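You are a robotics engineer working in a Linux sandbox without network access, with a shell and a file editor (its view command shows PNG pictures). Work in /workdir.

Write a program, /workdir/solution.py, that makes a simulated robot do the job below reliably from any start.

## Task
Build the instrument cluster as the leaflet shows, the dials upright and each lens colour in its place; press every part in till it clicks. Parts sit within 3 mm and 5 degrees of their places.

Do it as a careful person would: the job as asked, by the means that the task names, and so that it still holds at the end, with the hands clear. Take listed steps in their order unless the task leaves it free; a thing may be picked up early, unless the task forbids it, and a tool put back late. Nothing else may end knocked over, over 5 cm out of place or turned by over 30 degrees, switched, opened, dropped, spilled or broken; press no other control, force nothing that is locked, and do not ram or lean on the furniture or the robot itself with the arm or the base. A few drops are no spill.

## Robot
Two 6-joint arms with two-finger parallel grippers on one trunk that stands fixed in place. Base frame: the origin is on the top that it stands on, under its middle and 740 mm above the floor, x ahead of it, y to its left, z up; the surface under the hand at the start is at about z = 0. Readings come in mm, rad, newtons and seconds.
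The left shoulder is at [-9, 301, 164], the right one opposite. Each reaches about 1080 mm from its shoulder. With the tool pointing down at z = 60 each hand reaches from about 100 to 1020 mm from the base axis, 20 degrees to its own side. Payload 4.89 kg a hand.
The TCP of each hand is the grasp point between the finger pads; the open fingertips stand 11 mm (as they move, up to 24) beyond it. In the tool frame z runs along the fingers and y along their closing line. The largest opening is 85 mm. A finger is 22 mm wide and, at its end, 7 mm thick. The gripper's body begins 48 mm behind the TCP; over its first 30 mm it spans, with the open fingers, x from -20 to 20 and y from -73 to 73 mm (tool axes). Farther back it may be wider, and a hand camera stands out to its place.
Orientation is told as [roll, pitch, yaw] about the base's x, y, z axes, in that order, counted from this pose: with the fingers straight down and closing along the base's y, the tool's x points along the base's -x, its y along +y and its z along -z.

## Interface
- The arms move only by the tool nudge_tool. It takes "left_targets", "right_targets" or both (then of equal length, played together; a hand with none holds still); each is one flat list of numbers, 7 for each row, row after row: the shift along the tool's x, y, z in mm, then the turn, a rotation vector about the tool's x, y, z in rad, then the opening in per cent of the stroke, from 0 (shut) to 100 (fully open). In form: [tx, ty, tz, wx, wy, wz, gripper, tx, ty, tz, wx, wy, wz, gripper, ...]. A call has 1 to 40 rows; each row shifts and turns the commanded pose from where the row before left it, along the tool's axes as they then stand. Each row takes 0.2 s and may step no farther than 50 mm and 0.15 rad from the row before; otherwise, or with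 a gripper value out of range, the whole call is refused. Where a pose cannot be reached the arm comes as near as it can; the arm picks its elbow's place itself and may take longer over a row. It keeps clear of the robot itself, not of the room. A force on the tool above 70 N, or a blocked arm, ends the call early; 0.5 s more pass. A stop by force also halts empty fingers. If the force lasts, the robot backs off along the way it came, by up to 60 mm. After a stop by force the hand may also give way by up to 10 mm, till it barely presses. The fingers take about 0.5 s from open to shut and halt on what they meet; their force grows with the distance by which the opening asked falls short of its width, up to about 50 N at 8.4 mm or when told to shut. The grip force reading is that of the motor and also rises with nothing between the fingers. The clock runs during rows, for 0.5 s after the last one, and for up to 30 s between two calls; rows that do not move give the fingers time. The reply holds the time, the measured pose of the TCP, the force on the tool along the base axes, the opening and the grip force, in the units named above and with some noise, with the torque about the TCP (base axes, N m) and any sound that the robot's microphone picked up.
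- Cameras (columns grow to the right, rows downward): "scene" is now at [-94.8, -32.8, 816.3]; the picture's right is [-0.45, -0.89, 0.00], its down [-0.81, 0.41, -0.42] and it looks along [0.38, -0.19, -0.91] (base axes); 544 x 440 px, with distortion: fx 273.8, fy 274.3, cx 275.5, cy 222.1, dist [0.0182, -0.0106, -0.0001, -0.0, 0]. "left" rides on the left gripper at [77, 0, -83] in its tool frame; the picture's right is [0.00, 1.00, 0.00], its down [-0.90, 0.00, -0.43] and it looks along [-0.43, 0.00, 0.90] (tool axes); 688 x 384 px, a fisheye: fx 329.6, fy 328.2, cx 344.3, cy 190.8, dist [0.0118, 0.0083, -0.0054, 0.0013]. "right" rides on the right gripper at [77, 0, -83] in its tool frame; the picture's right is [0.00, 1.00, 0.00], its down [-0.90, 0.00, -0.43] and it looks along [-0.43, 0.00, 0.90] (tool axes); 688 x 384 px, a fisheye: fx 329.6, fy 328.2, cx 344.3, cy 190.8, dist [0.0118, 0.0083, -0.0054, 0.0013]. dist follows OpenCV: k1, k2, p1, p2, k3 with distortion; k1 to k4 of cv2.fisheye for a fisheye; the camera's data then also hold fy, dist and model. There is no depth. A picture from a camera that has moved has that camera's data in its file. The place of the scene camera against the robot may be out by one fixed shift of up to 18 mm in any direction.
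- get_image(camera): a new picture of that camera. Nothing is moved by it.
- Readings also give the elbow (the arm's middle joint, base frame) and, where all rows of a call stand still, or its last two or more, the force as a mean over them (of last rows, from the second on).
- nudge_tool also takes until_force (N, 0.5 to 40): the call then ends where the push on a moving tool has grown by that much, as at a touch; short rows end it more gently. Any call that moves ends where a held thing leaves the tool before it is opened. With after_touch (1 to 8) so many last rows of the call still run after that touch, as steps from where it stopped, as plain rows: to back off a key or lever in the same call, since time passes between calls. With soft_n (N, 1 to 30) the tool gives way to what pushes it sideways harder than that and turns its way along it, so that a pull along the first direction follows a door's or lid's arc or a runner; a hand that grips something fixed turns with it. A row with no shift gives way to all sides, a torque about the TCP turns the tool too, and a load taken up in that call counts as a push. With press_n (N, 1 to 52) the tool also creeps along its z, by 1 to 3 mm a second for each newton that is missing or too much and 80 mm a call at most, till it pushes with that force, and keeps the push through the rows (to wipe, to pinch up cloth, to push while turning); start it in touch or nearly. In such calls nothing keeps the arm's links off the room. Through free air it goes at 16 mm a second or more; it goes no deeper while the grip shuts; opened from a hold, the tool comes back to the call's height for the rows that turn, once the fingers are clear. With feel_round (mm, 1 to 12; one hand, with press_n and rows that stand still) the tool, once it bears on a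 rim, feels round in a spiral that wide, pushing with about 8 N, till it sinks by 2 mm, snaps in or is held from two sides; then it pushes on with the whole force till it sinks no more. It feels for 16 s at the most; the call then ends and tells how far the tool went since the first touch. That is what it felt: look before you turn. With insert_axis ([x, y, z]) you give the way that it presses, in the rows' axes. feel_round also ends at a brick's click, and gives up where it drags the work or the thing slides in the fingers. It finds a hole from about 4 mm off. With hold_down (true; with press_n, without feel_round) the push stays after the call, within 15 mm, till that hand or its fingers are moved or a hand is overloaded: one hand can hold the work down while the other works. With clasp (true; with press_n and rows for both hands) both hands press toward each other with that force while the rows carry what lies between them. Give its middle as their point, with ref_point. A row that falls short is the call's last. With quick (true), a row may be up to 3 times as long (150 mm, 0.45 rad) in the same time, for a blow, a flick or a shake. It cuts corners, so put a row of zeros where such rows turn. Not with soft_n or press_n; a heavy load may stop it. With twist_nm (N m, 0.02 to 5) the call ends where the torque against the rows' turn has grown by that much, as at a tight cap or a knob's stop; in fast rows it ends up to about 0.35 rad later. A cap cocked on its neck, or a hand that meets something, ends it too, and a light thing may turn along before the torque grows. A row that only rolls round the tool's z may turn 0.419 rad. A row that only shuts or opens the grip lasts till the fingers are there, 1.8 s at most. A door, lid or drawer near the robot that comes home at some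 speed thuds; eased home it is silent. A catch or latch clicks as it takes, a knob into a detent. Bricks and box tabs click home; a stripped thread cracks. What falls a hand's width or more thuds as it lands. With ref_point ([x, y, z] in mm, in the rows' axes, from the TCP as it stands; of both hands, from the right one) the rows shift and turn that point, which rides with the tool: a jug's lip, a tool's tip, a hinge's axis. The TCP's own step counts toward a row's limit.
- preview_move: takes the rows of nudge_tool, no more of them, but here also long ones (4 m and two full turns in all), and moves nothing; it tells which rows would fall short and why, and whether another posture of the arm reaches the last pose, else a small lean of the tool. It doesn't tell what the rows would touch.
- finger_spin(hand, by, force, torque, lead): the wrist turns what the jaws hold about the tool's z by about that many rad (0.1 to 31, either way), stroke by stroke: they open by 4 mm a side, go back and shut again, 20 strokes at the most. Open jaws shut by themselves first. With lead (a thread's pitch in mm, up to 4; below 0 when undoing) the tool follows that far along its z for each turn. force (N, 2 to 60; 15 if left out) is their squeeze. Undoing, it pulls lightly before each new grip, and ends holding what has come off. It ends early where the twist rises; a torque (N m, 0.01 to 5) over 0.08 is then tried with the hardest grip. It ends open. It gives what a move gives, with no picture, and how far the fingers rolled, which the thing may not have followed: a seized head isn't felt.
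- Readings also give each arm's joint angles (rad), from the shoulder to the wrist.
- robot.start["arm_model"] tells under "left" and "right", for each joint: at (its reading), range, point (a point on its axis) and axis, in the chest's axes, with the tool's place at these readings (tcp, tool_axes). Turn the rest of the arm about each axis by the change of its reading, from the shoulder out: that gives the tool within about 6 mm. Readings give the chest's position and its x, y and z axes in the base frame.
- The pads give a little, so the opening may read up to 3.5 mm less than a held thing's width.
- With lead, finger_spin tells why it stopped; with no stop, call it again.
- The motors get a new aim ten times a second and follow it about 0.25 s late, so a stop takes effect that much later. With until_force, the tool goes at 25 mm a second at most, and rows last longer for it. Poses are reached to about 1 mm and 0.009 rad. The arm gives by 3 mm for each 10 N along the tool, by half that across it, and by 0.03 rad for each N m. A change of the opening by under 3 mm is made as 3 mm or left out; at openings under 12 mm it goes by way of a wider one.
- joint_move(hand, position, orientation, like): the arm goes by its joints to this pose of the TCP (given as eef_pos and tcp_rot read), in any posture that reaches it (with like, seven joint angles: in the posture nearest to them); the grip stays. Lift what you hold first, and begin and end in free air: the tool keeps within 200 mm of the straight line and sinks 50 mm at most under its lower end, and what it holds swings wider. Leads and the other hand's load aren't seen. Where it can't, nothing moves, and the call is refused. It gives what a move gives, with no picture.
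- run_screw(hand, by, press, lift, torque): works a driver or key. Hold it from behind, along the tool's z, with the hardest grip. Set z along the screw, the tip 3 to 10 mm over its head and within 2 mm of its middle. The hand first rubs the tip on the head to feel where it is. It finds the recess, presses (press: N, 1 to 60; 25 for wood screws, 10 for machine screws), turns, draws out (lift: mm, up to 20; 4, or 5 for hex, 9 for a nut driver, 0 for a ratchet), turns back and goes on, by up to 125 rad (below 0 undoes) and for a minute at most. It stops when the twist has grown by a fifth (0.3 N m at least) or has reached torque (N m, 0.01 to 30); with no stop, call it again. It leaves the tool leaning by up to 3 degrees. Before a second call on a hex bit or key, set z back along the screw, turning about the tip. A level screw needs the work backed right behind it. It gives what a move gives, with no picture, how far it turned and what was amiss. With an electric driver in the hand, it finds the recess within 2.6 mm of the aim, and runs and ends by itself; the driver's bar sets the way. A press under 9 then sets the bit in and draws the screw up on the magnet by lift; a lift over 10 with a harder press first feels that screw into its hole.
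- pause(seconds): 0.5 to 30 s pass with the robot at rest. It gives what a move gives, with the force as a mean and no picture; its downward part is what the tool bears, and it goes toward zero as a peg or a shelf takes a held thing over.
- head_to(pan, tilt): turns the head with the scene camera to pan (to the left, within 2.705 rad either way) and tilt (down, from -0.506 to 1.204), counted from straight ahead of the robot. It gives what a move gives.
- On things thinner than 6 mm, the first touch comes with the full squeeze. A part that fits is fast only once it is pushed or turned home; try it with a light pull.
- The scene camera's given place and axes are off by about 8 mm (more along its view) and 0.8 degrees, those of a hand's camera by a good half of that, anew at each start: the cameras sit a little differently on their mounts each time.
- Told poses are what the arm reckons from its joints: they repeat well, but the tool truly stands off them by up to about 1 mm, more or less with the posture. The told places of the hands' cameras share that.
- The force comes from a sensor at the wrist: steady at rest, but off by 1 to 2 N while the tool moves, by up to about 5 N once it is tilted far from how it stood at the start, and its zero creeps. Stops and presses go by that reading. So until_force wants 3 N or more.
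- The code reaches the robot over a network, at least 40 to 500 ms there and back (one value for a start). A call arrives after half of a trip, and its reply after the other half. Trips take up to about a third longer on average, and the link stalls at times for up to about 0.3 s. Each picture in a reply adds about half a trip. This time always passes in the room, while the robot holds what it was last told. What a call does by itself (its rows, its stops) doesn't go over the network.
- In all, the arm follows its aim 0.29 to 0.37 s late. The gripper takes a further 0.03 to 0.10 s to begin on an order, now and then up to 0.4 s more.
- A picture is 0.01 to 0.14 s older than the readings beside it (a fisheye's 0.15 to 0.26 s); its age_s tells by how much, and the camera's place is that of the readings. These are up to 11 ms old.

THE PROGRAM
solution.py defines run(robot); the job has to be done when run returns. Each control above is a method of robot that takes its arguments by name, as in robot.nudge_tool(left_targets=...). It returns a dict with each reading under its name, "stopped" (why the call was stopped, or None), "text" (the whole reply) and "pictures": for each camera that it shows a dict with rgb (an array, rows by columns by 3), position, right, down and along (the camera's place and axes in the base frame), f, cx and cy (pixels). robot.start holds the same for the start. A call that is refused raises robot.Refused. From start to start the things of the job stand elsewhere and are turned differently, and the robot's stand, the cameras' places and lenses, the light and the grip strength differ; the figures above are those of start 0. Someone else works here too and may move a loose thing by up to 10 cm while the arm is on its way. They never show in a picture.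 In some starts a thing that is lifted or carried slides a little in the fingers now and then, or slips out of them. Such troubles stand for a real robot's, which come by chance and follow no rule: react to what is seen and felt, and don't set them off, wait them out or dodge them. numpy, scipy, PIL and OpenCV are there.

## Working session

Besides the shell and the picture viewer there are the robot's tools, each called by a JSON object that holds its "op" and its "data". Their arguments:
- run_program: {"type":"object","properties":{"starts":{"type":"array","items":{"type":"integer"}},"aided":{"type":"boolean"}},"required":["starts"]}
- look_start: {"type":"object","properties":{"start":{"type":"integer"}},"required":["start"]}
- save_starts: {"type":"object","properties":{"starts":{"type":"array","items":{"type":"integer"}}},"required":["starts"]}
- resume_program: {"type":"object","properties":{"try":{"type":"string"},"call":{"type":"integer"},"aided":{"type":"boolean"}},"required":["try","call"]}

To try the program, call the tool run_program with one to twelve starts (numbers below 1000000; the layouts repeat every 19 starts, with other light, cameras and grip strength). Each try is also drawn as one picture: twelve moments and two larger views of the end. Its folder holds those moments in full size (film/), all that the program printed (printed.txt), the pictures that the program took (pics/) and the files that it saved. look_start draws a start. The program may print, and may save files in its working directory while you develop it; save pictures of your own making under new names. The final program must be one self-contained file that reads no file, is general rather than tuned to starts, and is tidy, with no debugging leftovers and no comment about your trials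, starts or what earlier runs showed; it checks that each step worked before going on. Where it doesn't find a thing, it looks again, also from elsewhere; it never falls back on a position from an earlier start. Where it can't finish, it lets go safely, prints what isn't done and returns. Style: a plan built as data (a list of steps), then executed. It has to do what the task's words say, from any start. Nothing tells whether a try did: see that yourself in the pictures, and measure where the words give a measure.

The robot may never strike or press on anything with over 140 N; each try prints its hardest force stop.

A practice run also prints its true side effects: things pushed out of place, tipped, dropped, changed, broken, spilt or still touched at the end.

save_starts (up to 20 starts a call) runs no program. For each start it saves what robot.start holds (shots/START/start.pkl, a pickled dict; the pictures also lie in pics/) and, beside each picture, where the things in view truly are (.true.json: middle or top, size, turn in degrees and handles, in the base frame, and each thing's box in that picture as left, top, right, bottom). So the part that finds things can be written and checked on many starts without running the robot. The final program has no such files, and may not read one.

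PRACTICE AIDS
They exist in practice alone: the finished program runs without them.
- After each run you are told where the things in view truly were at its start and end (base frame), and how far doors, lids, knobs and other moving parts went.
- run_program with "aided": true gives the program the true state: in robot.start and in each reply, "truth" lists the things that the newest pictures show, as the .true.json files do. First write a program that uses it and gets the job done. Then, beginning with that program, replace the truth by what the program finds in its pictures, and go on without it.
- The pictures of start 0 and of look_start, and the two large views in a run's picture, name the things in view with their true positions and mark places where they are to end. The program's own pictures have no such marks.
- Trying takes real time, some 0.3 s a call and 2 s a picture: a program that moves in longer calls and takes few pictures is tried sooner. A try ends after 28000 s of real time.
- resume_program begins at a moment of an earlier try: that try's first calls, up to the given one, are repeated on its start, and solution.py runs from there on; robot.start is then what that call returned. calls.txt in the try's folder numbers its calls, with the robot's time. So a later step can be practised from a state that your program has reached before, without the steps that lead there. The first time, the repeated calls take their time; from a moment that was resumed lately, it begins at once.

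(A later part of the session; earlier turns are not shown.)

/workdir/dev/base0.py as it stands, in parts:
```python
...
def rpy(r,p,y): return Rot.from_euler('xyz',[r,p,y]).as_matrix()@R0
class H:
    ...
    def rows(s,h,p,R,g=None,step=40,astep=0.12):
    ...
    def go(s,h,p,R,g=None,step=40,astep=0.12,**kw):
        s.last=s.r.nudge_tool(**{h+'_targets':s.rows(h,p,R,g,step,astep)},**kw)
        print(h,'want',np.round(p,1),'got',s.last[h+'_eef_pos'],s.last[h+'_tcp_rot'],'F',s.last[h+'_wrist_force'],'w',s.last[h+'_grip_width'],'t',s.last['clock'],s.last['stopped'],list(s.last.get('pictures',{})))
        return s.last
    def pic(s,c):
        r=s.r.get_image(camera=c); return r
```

View /workdir/pics/a.png

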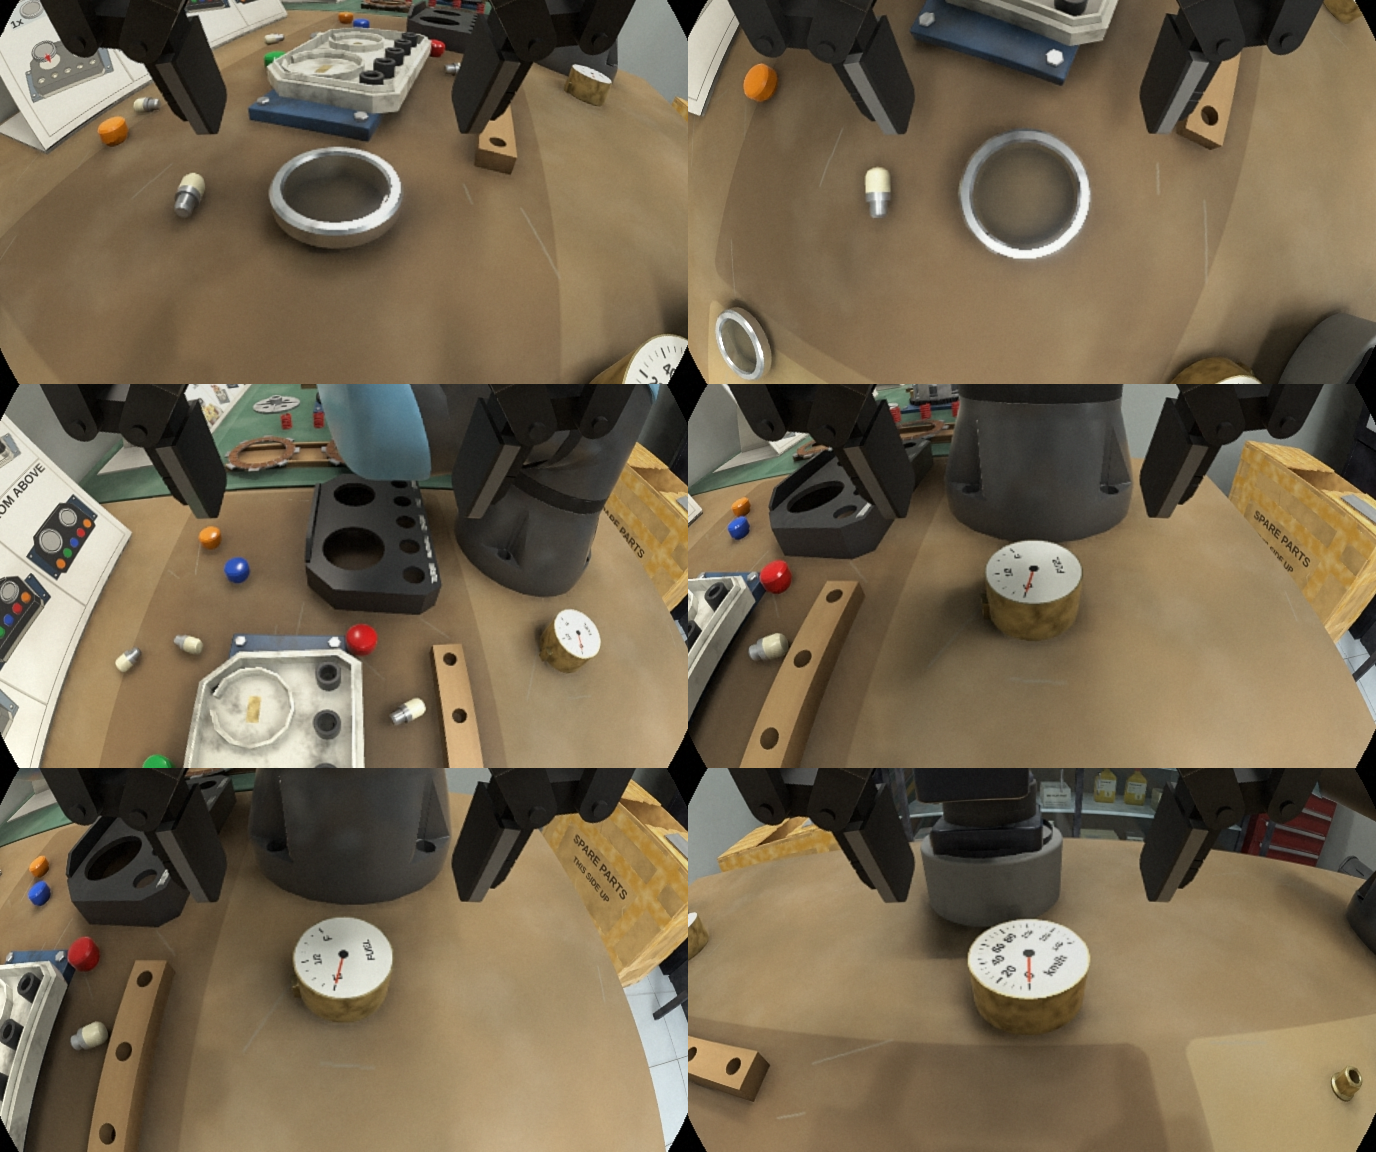

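View /workdir/pics/b.png

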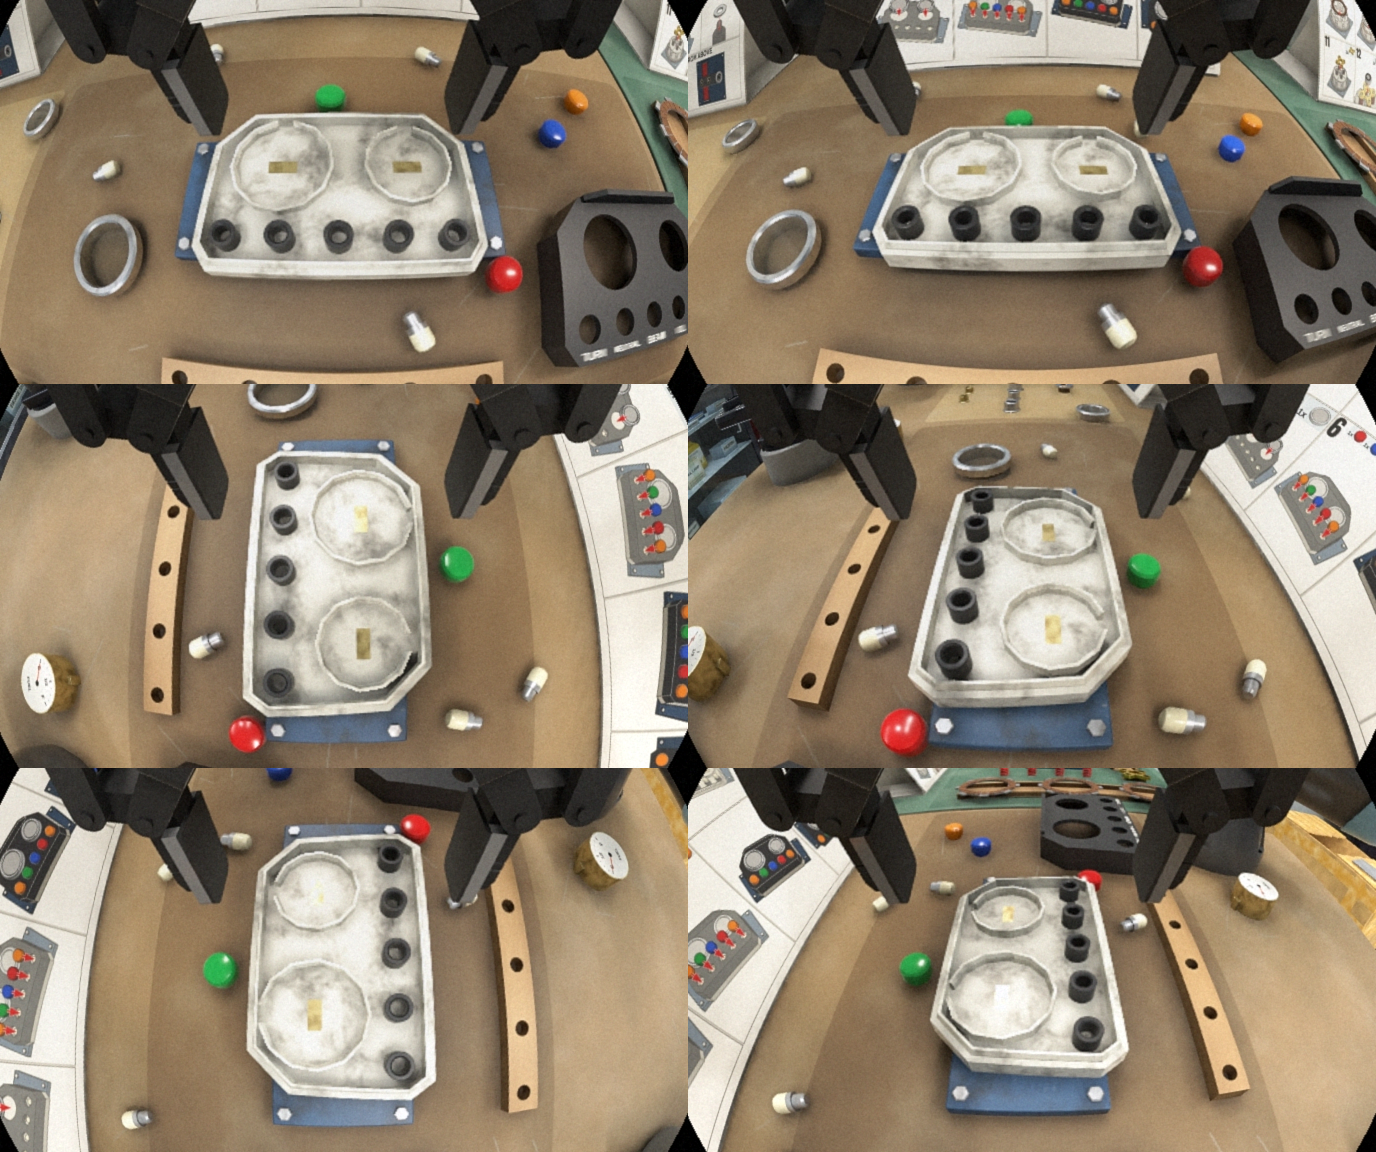

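```bash
cd /workdir && cat > dev/tools.py <<'EOF'
import numpy as np, cv2, json, glob, os
from scipy.spatial.transform import Rotation as Rot
from scipy.optimize import least_squares
class Cam:
    def __init__(s,d,rgb=None):
        s.d=d; s.rgb=rgb
        s.p=np.array(d['position'],float); R=np.array([d['right'],d['down'],d['along']],float).T
        u,_,vt=np.linalg.svd(R); s.R=u@vt
        s.f=np.array([d['f'],d['fy']]); s.c=np.array([d['cx'],d['cy']]); s.k=np.array(d['dist'])
    def corr(s,x):
        c=Cam(s.d,s.rgb); c.p=s.p+s.R@x[:3]; c.R=s.R@Rot.from_rotvec(x[3:6]).as_matrix(); return c
    def proj(s,P):
        q=(np.asarray(P,float)-s.p)@s.R
        r=np.hypot(q[...,0],q[...,1])+1e-9; t=np.arctan2(r,q[...,2]); t2=t*t;k=s.k
        td=t*(1+t2*(k[0]+t2*(k[1]+t2*(k[2]+t2*k[3]))))
        return q[...,:2]*(td/r)[...,None]*s.f+s.c
    def ray(s,uv):
        m=(np.asarray(uv,float)-s.c)/s.f; td=np.linalg.norm(m,axis=-1)+1e-9; t=td.copy();k=s.k
        for _ in range(8):
            t2=t*t; t=td/(1+t2*(k[0]+t2*(k[1]+t2*(k[2]+t2*k[3]))))
        return np.concatenate([m*(np.sin(t)/td)[...,None],np.cos(t)[...,None]],-1)@s.R.T
    def hit(s,uv,z):
        r=s.ray(uv); return s.p+r*((z-s.p[2])/r[...,2])[...,None]
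    def top(s,cx,cy,z,hx,hy,res):
        xs=cx+hx-np.arange(int(2*hx/res))*res; ys=cy+hy-np.arange(int(2*hy/res))*res
        X,Y=np.meshgrid(xs,ys,indexing='ij'); uv=s.proj(np.stack([X,Y,X*0+z],-1)).astype(np.float32)
        return cv2.remap(s.rgb,uv[...,0],uv[...,1],cv2.INTER_CUBIC)
def load(f):
    return Cam(json.load(open(f[:-4]+'.json')),cv2.imread(f)[...,::-1].copy())
def save(n,im): cv2.imwrite('/workdir/pics/'+n+'.png',np.ascontiguousarray(im[...,::-1]) if im.ndim==3 else im)
def grid(ims,n):
    ims=list(ims)
    while len(ims)%n: ims.append(ims[0]*0)
    return np.vstack([np.hstack(ims[i:i+n]) for i in range(0,len(ims),n)])
EOF
cat > dev/m1.py <<'EOF'
from tools import *
cs=[load(f) for f in sorted(glob.glob('/workdir/runs/004_start12/pics/*right.png'))[1:]]
save('a',grid([c.top(290,-205,10,70,110,0.4) for c in cs[:9]],3))
EOF
cd dev; python3 m1.py
```

```text
(no output)
```

View /workdir/pics/a.png

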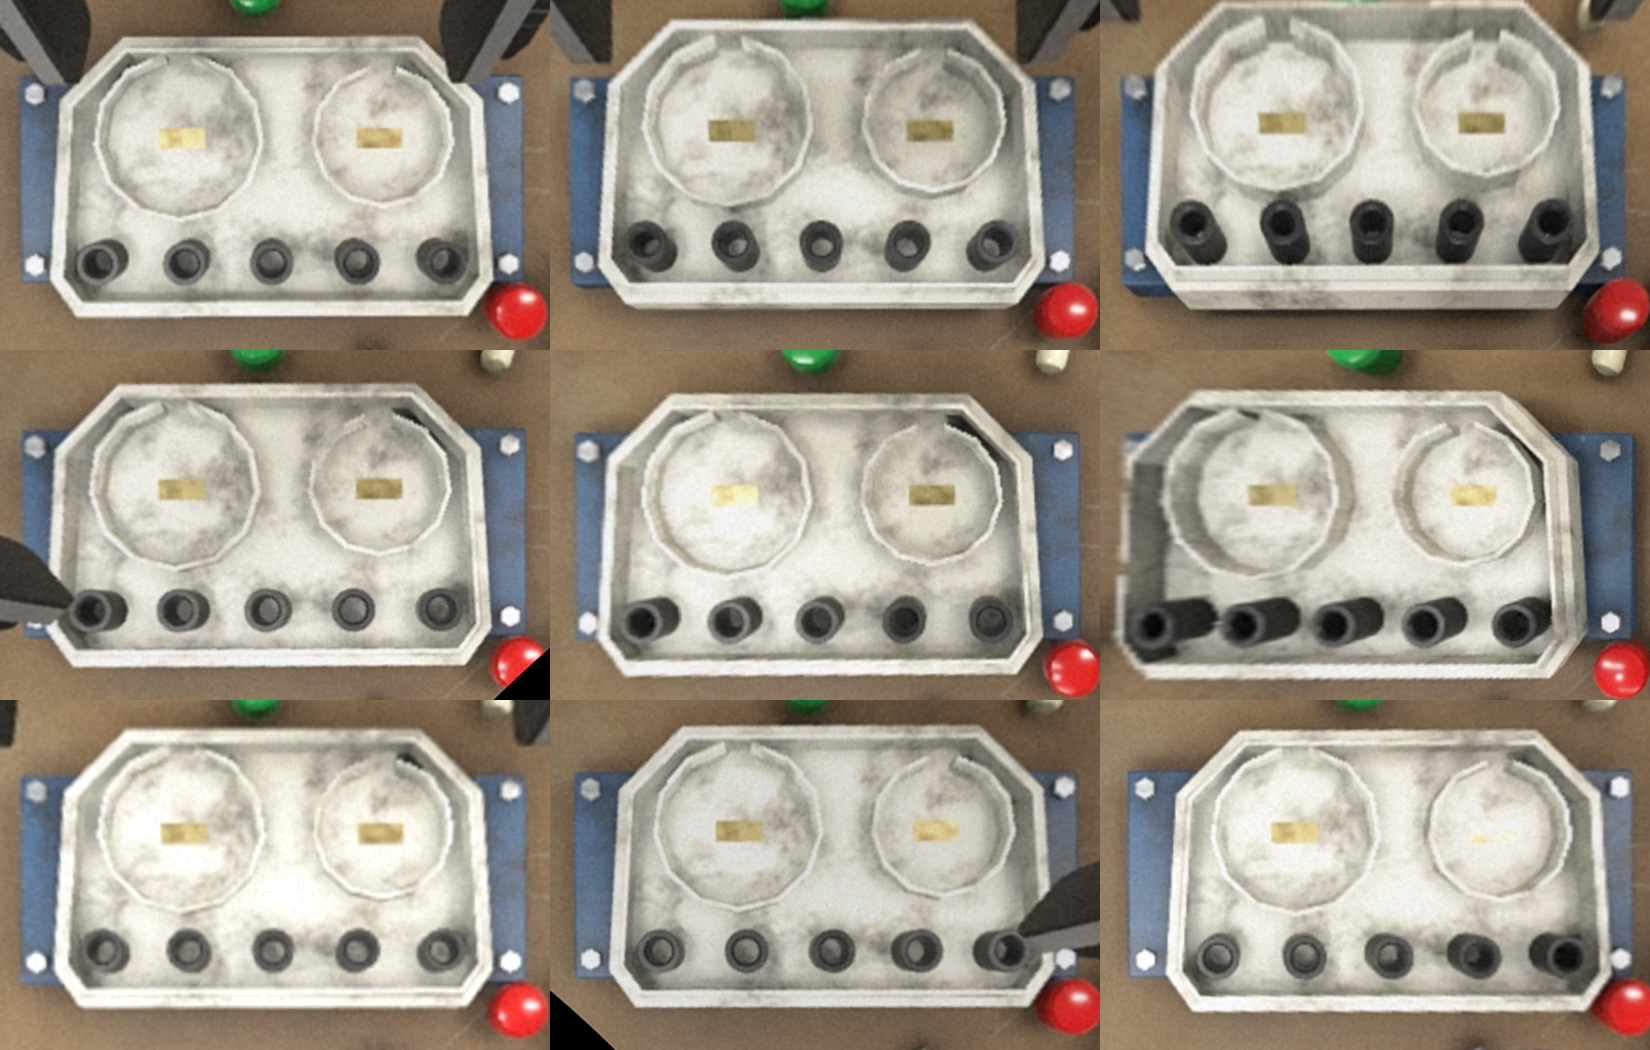

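```bash
cd /workdir/dev && cat > m2.py <<'EOF'
from tools import *
import pickle
cs=[load(f) for f in sorted(glob.glob('/workdir/runs/004_start12/pics/*right.png'))[1:]]
def W(px,py,z): return [360-py*0.4,-95-px*0.4,z]
F={'b0':W(36,94,11),'b1':W(509,93,11),'b2':W(36,264,11),'b3':W(509,264,11),'c0':W(182,138,14),'c1':W(379,138,14)}
for i in range(5): F['s%d'%i]=W(104+84.5*i,260,26)
names=list(F); P=np.array([F[n] for n in names]); x=np.zeros(6)
res=0.2
def tmpl(k):
    g=(np.arange(121)-60)*res; X,Y=np.meshgrid(g,g,indexing='ij'); r=np.hypot(X,Y)
    if k=='b': t=(r<3.7)*1.; m=r<5.3
    if k=='c': t=((abs(X)<4)&(abs(Y)<9))*1.; m=(abs(X)<6)&(abs(Y)<11)
    if k=='s': t=((r>5.2)&(r<8))*1.; m=(r<8)&(r>3)
    t=(t-t[m].mean())*m; return cv2.GaussianBlur(t.astype(np.float32),(0,0),1.5)
for it in range(5):
    obs=[]
    for j,c0 in enumerate(cs):
        c=c0.corr(x)
        for i,n in enumerate(names):
            h=12.1+(4 if it<2 else 2)
            im=c.top(P[i,0],P[i,1],P[i,2],h,h,res).astype(np.float32)
            g=im[...,0]-im[...,2] if n[0]=='c' else (np.minimum(im.mean(2),100) if n[0]=='s' else im[...,0])
            r=cv2.matchTemplate(g,tmpl(n[0]),cv2.TM_CCORR); _,v,_,l=cv2.minMaxLoc(r)
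            q=[P[i,0]+h-(l[1]+60)*res,P[i,1]+h-(l[0]+60)*res,P[i,2]]
            obs.append((j,i,c.proj(q)))
    def f(v):
        cc=[c.corr(v[:6]) for c in cs]; Q=v[6:].reshape(-1,3)
        return np.concatenate([cc[j].proj(Q[i])-uv for j,i,uv in obs])
    r=least_squares(f,np.r_[x,P.ravel()],loss='cauchy',f_scale=0.5,x_scale='jac'); x=r.x[:6];P=r.x[6:].reshape(-1,3)
    print(it,np.median(abs(r.fun)),x.round(4))
for n,p in zip(names,P): print(n,p.round(2))
e=np.linalg.norm(r.fun.reshape(len(cs),-1,2),axis=2); print(e.round(1))
pickle.dump((x,dict(zip(names,P))),open('cal4.pkl','wb'))
EOF
python3 m2.py
```

```text
0 0.31697254975345857 [-2.9252e+00  3.0800e-01 -1.7950e+00  4.3000e-03  2.2000e-03  5.1000e-03]
1 0.2662796568330066 [-2.7882e+00  3.5670e-01 -1.4864e+00  4.4000e-03  1.4000e-03  6.8000e-03]
2 0.24736269131102517 [-2.9810e+00  6.0940e-01 -1.6407e+00  5.7000e-03  2.3000e-03  5.9000e-03]
3 0.26607351091411147 [-2.9293e+00  5.6780e-01 -1.2345e+00  5.3000e-03  2.1000e-03  6.5000e-03]
4 0.2552639957150973 [-2.9278e+00  4.5640e-01 -1.9549e+00  5.0000e-03  1.8000e-03  3.5000e-03]
b0 [ 322.39 -111.97   11.9 ]
b1 [ 322.13 -300.9    12.17]
b2 [ 254.05 -112.05   13.02]
b3 [ 253.95 -301.02   12.7 ]
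c0 [ 304.39 -171.28   15.49]
c1 [ 304.23 -248.63   15.4 ]
s0 [ 256.94 -141.77   26.52]
s1 [ 256.92 -174.1    27.33]
s2 [ 256.92 -206.41   27.32]
s3 [ 257.04 -239.27   28.38]
s4 [ 257.07 -270.65   27.45]
[[1.  0.3 0.8 0.8 0.7 0.4 0.3 0.1 0.3 1.9 0.9]
 [0.7 0.4 0.8 0.5 0.7 0.3 1.2 5.1 5.3 4.  0.3]
 [0.8 0.9 1.1 0.2 0.1 0.2 1.7 3.  3.6 1.2 0.6]
 [0.3 1.3 1.4 0.9 0.6 1.  0.8 1.1 1.1 1.8 1.1]
 [0.3 0.7 0.3 0.  0.5 0.3 0.3 0.3 0.5 0.2 2.7]
 [0.6 0.3 2.3 0.2 0.1 0.3 0.3 0.1 0.1 0.2 0.3]
 [0.2 0.4 0.2 0.1 0.2 0.3 0.4 1.  1.8 1.2 0.9]
 [0.1 0.5 0.7 0.6 0.4 0.3 1.  3.5 4.2 0.1 0.1]
 [0.6 0.4 0.1 0.2 0.4 3.3 0.3 1.  0.5 1.5 0.2]
 [0.5 0.4 0.3 2.7 4.6 0.2 0.7 0.4 0.2 1.9 0.6]]
```

```bash
cd /workdir; python3 -c "
import json,collections
S=collections.defaultdict(set)
for s in range(19):
    t=json.load(open(f'shots/{s}/pics/000_scene.true.json'))
    for x in t['things']: S[x['name']].add(tuple(x['size'])+tuple(k for k in x if k not in('name','centre','size','yaw','tilt','foot_top_z','box')))
for k,v in S.items(): print(k,v)
import pickle
for s in range(0,19,3):
    d=pickle.load(open(f'shots/{s}/start.pkl','rb'))['pictures']
    print([(d[c]['f'],d[c]['fy'],d[c]['cx'],d[c]['cy'],list(d[c]['dist'].round(4))) for c in ('left','right')][0], d['right']['f'])
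"
cd dev; cat > m3.py <<'EOF'
from tools import *
import pickle
x,_=pickle.load(open('cal4.pkl','rb'))
cs=[load(f).corr(x) for f in sorted(glob.glob('/workdir/runs/004_start12/pics/*right.png'))[1:]]
z=lambda im,b,k:cv2.resize(im[b[1]:b[3],b[0]:b[2]],None,fx=k,fy=k,interpolation=cv2.INTER_CUBIC)[::-1,::-1]
save('a',np.vstack([z(cs[2].rgb,(150,100,530,280),4),z(cs[5].rgb,(160,10,540,220),4)]))
EOF
python3 m3.py
```

```text
warning bulb {(12.0, 12.0, 24.0)}
speedometer {(55.0, 59.0, 26.0)}
fuel gauge {(45.0, 49.0, 26.0)}
cluster cover {(168.0, 106.0, 40.0)}
large bezel {(58.0, 58.0, 14.0)}
small bezel {(48.0, 48.0, 14.0)}
orange lens {(22.0, 22.0, 16.0)}
green lens {(22.0, 22.0, 16.0)}
blue lens {(22.0, 22.0, 16.0)}
red lens {(22.0, 22.0, 16.0)}
friction plate {(103.0, 103.0, 3.0)}
clutch spring {(17.0, 17.0, 24.0)}
footrest nut {(26.0, 26.0, 14.0)}
lifter plate {(54.0, 54.0, 6.0)}
leaflet {(420.0, 193.0, 265.0)}
(329.6, 328.2, 344.3, 190.8, [np.float64(0.0118), np.float64(0.0083), np.float64(-0.0054), np.float64(0.0013)]) 329.6
(329.6, 328.2, 344.3, 190.8, [np.float64(0.0118), np.float64(0.0083), np.float64(-0.0054), np.float64(0.0013)]) 329.6
(329.6, 328.2, 344.3, 190.8, [np.float64(0.0118), np.float64(0.0083), np.float64(-0.0054), np.float64(0.0013)]) 329.6
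(329.6, 328.2, 344.3, 190.8, [np.float64(0.0118), np.float64(0.0083), np.float64(-0.0054), np.float64(0.0013)]) 329.6
(329.6, 328.2, 344.3, 190.8, [np.float64(0.0118), np.float64(0.0083), np.float64(-0.0054), np.float64(0.0013)]) 329.6
(329.6, 328.2, 344.3, 190.8, [np.float64(0.0118), np.float64(0.0083), np.float64(-0.0054), np.float64(0.0013)]) 329.6
(329.6, 328.2, 344.3, 190.8, [np.float64(0.0118), np.float64(0.0083), np.float64(-0.0054), np.float64(0.0013)]) 329.6
```

View /workdir/pics/a.png

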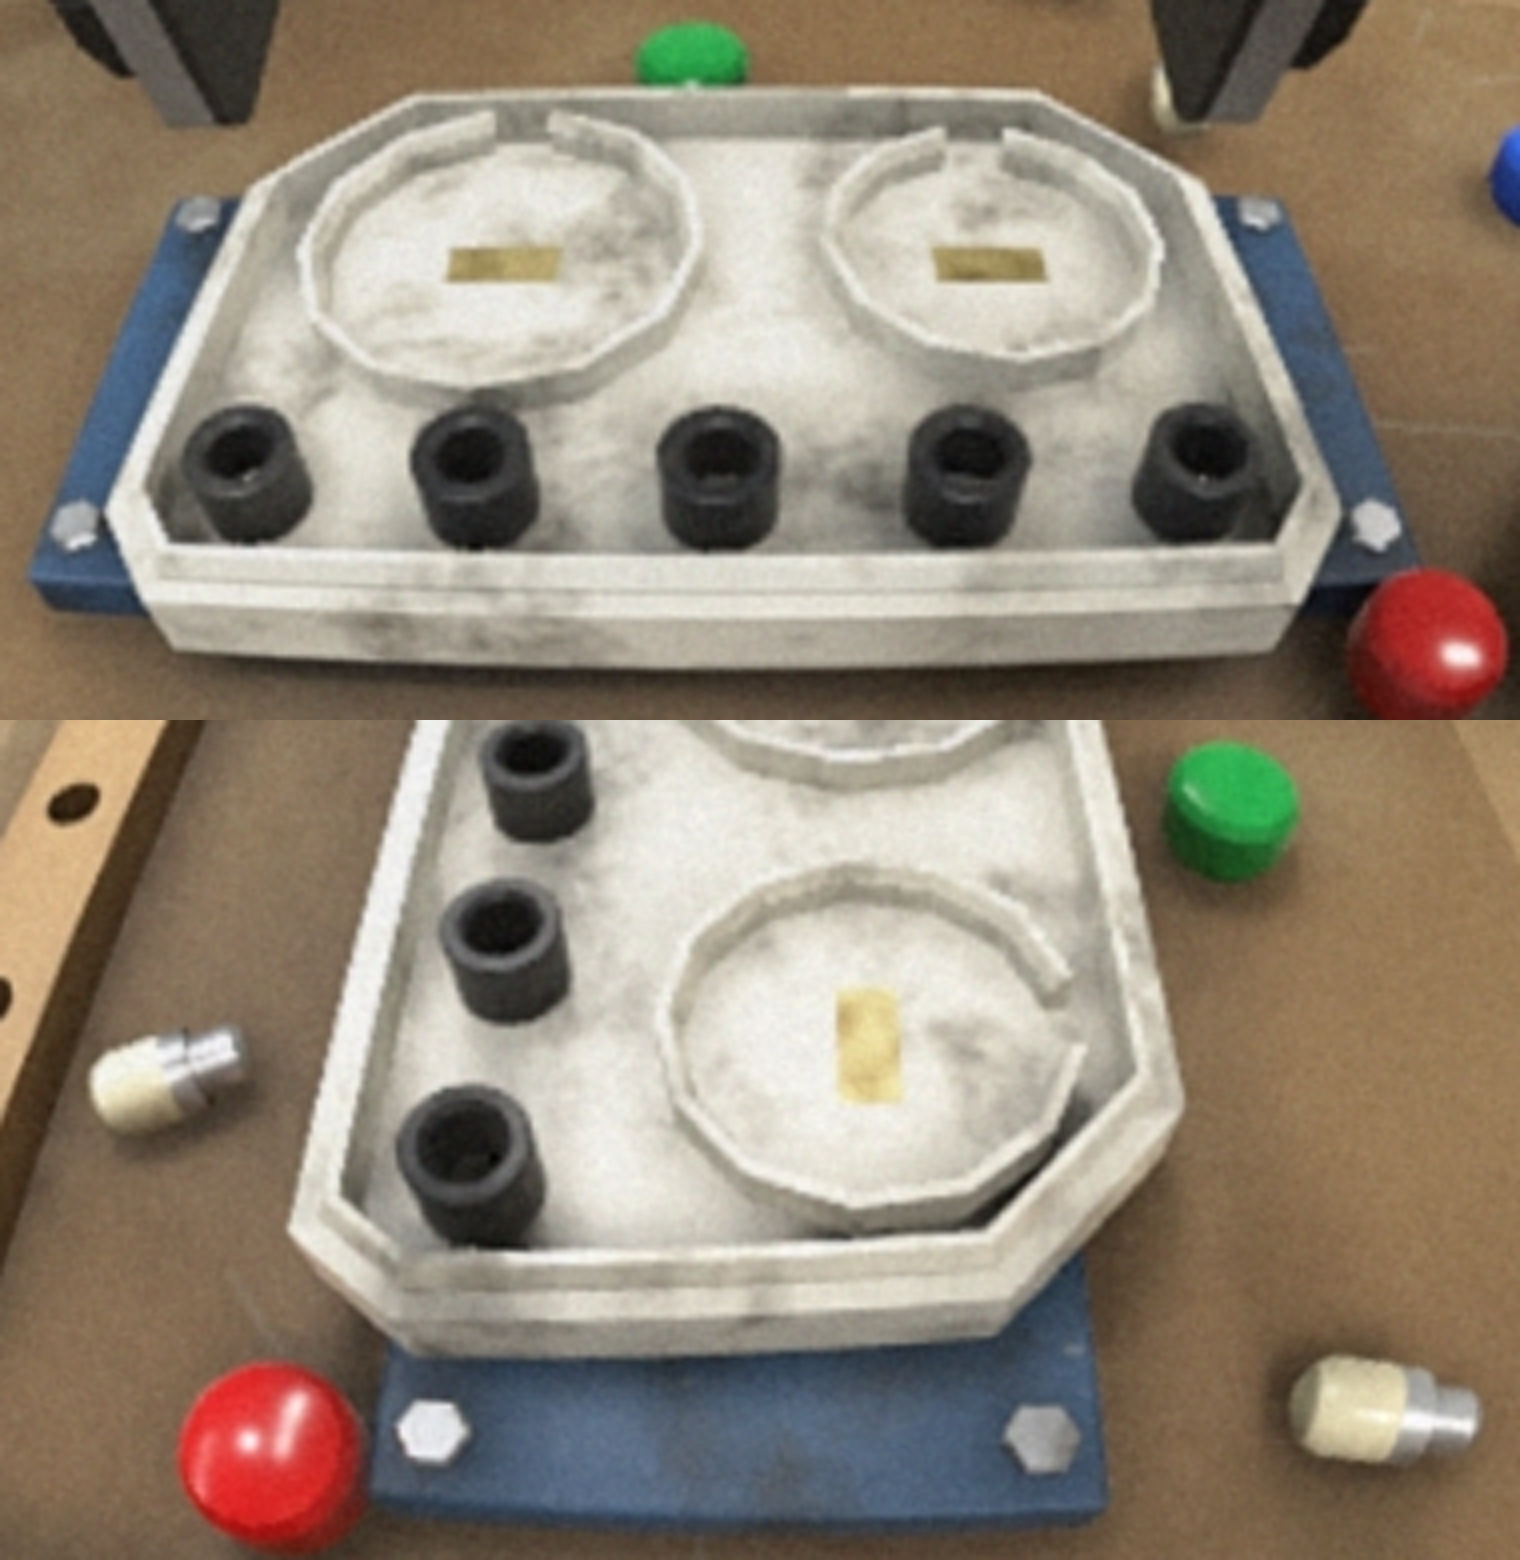

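```bash
cd /workdir && cat dev/base0.py - > solution.py <<'EOF'
def run(robot):
    h=H(robot)
    h.go('left',[400,250,330],rpy(0,0,0))
    h.go('right',[400,-300,330],rpy(0,0,0))
    h.go('right',[330,-120+40,100],rpy(0,0,0))
    def raw(rows,**k):
        h.last=r=robot.nudge_tool(right_targets=[float(x) for x in rows],**k)
        print(np.round(rows[:7],3),len(rows)//7,k,'->',r['right_eef_pos'],r['right_tcp_rot'],r['right_wrist_force'],r['right_grip_width'],r['right_finger_force'],r['clock'],r['stopped'])
        return r
    h.go('right',[370,-80,100],rpy(0,0,0))
    for i in range(2): raw([0,0,0,0,0,0,100])
    for i in range(4): raw([0.3,0,0,0,0,0,100])
    for i in range(3): raw([-0.3,0,0,0,0,0,100])
    for i in range(3): raw([0,1,0,0,0,0,100])
    for i in range(3): raw([0,0,0,0,0,0.004,100])
    for i in range(3): h.go('right',[370,-80,100],rpy(0,0,0))
    for g in (100,70,50,30,15,0):
        h.go('right',[370,-80,32],rpy(0,0,0),g=g)
        raw([0,0,0,0,0,0,g]*2)
        h.pic('right')
        r=raw([0,0,3,0,0,0,g]*9,until_force=4)
        if g==0: print(r['text'])
        raw([0,0,0,0,0,0,g]*2)
    r=raw([0,0,0,0,0,0,0]*8,press_n=30); print(r['text'])
    r=raw([0,0,0,0,0,0,0]*2)
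    r=raw([0,0,-10,0,0,0,0]*2)
    h.go('right',[370,-300,120],rpy(0,0,0),g=40)
    h.go('right',[370,-420,60],rpy(0,0,0),g=40)
    for z in (20,50):
      for tilt in (0,0.25,0.5):
        for yaw in (0,1.57,3.0,-1.57):
            R=Rot.from_euler('y',tilt).as_matrix()@rpy(0,0,yaw)
            a=h.rows('right',[370,-420,z],R,step=1000,astep=10)
            d=R.T@np.array([-10.,0,0])
            r=robot.preview_move(right_targets=a+[float(x) for x in list(d)+[0,0,0,40]]*28)
            print(z,tilt,yaw,r['text'][:40],r['text'][r['text'].find('('):][:90])
EOF
```

```text
(no output)
```

{"op": "run_program", "data": {"starts": [12], "aided": true}}

```text
start 12: the program ran to its end; ended at 74 s after 81 calls; force stops 0; side effects: none; picture: runs/005_start12/film.png
truly, at the start (base frame, mm): warning bulb middle [418.0, -280.0, 6.0], turned 51.0 degrees; warning bulb middle [367.0, -298.0, 6.0], turned 165.0 degrees; warning bulb middle [310.0, -22.0, 6.0], turned -65.0 degrees; warning bulb middle [206.0, -249.0, 6.0], turned -153.0 degrees; warning bulb middle [429.0, -94.0, 6.0], turned 19.0 degrees; speedometer middle [106.0, 25.0, 13.0], turned 146.0 degrees; fuel gauge middle [67.0, -290.0, 13.0], turned -77.0 degrees; cluster cover middle [223.0, -416.0, 20.0], turned -92.0 degrees; large bezel middle [243.0, -47.0, 7.0], turned -73.0 degrees; small bezel middle [376.0, 107.0, 7.0], turned 109.0 degrees; orange lens middle [418.0, -51.0, 8.0], turned -120.0 degrees; green lens middle [365.0, -198.0, 8.0], turned -30.0 degrees; blue lens middle [341.0, -372.0, 8.0], turned -98.0 degrees; red lens middle [235.0, -303.0, 8.0], turned -91.0 degrees; orange lens middle [379.0, -415.0, 8.0], turned -42.0 degrees; leaflet middle [580.0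, -223.0, 133.0], turned -89.0 degrees
truly, at the end (base frame, mm): warning bulb middle [418.0, -280.0, 6.0], turned 51.0 degrees; warning bulb middle [367.0, -298.0, 6.0], turned 165.0 degrees; warning bulb middle [310.0, -22.0, 6.0], turned -65.0 degrees; warning bulb middle [206.0, -249.0, 6.0], turned -153.0 degrees; warning bulb middle [429.0, -94.0, 6.0], turned 19.0 degrees; speedometer middle [106.0, 25.0, 13.0], turned 146.0 degrees; fuel gauge middle [67.0, -290.0, 13.0], turned -77.0 degrees; cluster cover middle [223.0, -416.0, 20.0], turned -92.0 degrees; large bezel middle [243.0, -47.0, 7.0], turned -73.0 degrees; small bezel middle [376.0, 107.0, 7.0], turned 109.0 degrees; orange lens middle [418.0, -51.0, 8.0], turned -120.0 degrees; green lens middle [365.0, -198.0, 8.0], turned -30.0 degrees; blue lens middle [341.0, -372.0, 8.0], turned -98.0 degrees; red lens middle [235.0, -303.0, 8.0], turned -91.0 degrees; orange lens middle [379.0, -415.0, 8.0], turned -42.0 degrees; friction plate middle [358.0, -585.0, 12.0], turned -90.0 degrees
d (1 is at the shoulder); short by 5.0 mm and 0.314 rad; no clear
20 0.25 -1.57 right hand would fall short: row 14, 15, (row 14: the arm would meet the robot's body; short by 4.0 mm and 0.0 rad; no clear postur
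20 0.5 0 right hand would fall short: row 20, 21, (row 20: the arm would meet the robot's body; short by 5.0 mm and 0.0 rad; no clear postur
20 0.5 1.57 right hand would fall short: row 19, 20, (row 19: the arm would meet the robot's body; short by 5.0 mm and 0.0 rad; no clear postur
20 0.5 3.0 right hand would fall short: row 1, 2, 3 (row 1: joint 6 at its end (1 is at the shoulder); short by 4.0 mm and 0.244 rad; no clear
20 0.5 -1.57 right hand would fall short: row 19, 20, (row 19: the arm would meet the robot's body; short by 5.0 mm and 0.0 rad; no clear postur
50 0 0 right hand would fall short: row 10, 11, (row 10: the arm would meet the robot's body; short by 10.0 mm and 0.0 rad; no clear postu
50 0 1.57 right hand would fall short: row 10, 11, (row 10: the arm would meet the robot's body; short by 10.0 mm and 0.0 rad; no clear postu
50 0 3.0 right hand would fall short: row 1, 2, 3 (row 1: joint 6 at its end (1 is at the shoulder); short by 2.0 mm and 0.367 rad; no clear
50 0 -1.57 right hand would fall short: row 10, 11, (row 10: the arm would meet the robot's body; short by 10.0 mm and 0.0 rad; no clear postu
50 0.25 0 right hand would fall short: row 17, 18, (row 17: the arm would meet the robot's body; short by 12.0 mm and 0.0 rad; no clear postu
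50 0.25 1.57 right hand would fall short: row 17, 18, (row 17: the arm would meet the robot's body; short by 5.0 mm and 0.0 rad; no clear postur
50 0.25 3.0 right hand would fall short: row 1, 2, 3 (row 1: joint 6 at its end (1 is at the shoulder); short by 2.0 mm and 0.314 rad; no clear
50 0.25 -1.57 right hand would fall short: row 17, 18, (row 17: the arm would meet the robot's body; short by 9.0 mm and 0.0 rad; no clear postur
50 0.5 0 right hand would fall short: row 20, 21, (row 20: the arm would meet the robot's body; short by 9.0 mm and 0.0 rad; no clear postur
50 0.5 1.57 right hand would fall short: row 19, 20, (row 19: the arm would meet the robot's body; short by 8.0 mm and 0.0 rad; no clear postur
50 0.5 3.0 right hand would fall short: row 1, 2, 3 (row 1: joint 6 at its end (1 is at the shoulder); short by 2.0 mm and 0.244 rad; no clear
50 0.5 -1.57 right hand would fall short: row 19, 20, (row 19: the arm would meet the robot's body; short by 8.0 mm and 0.0 rad; no clear postur
```

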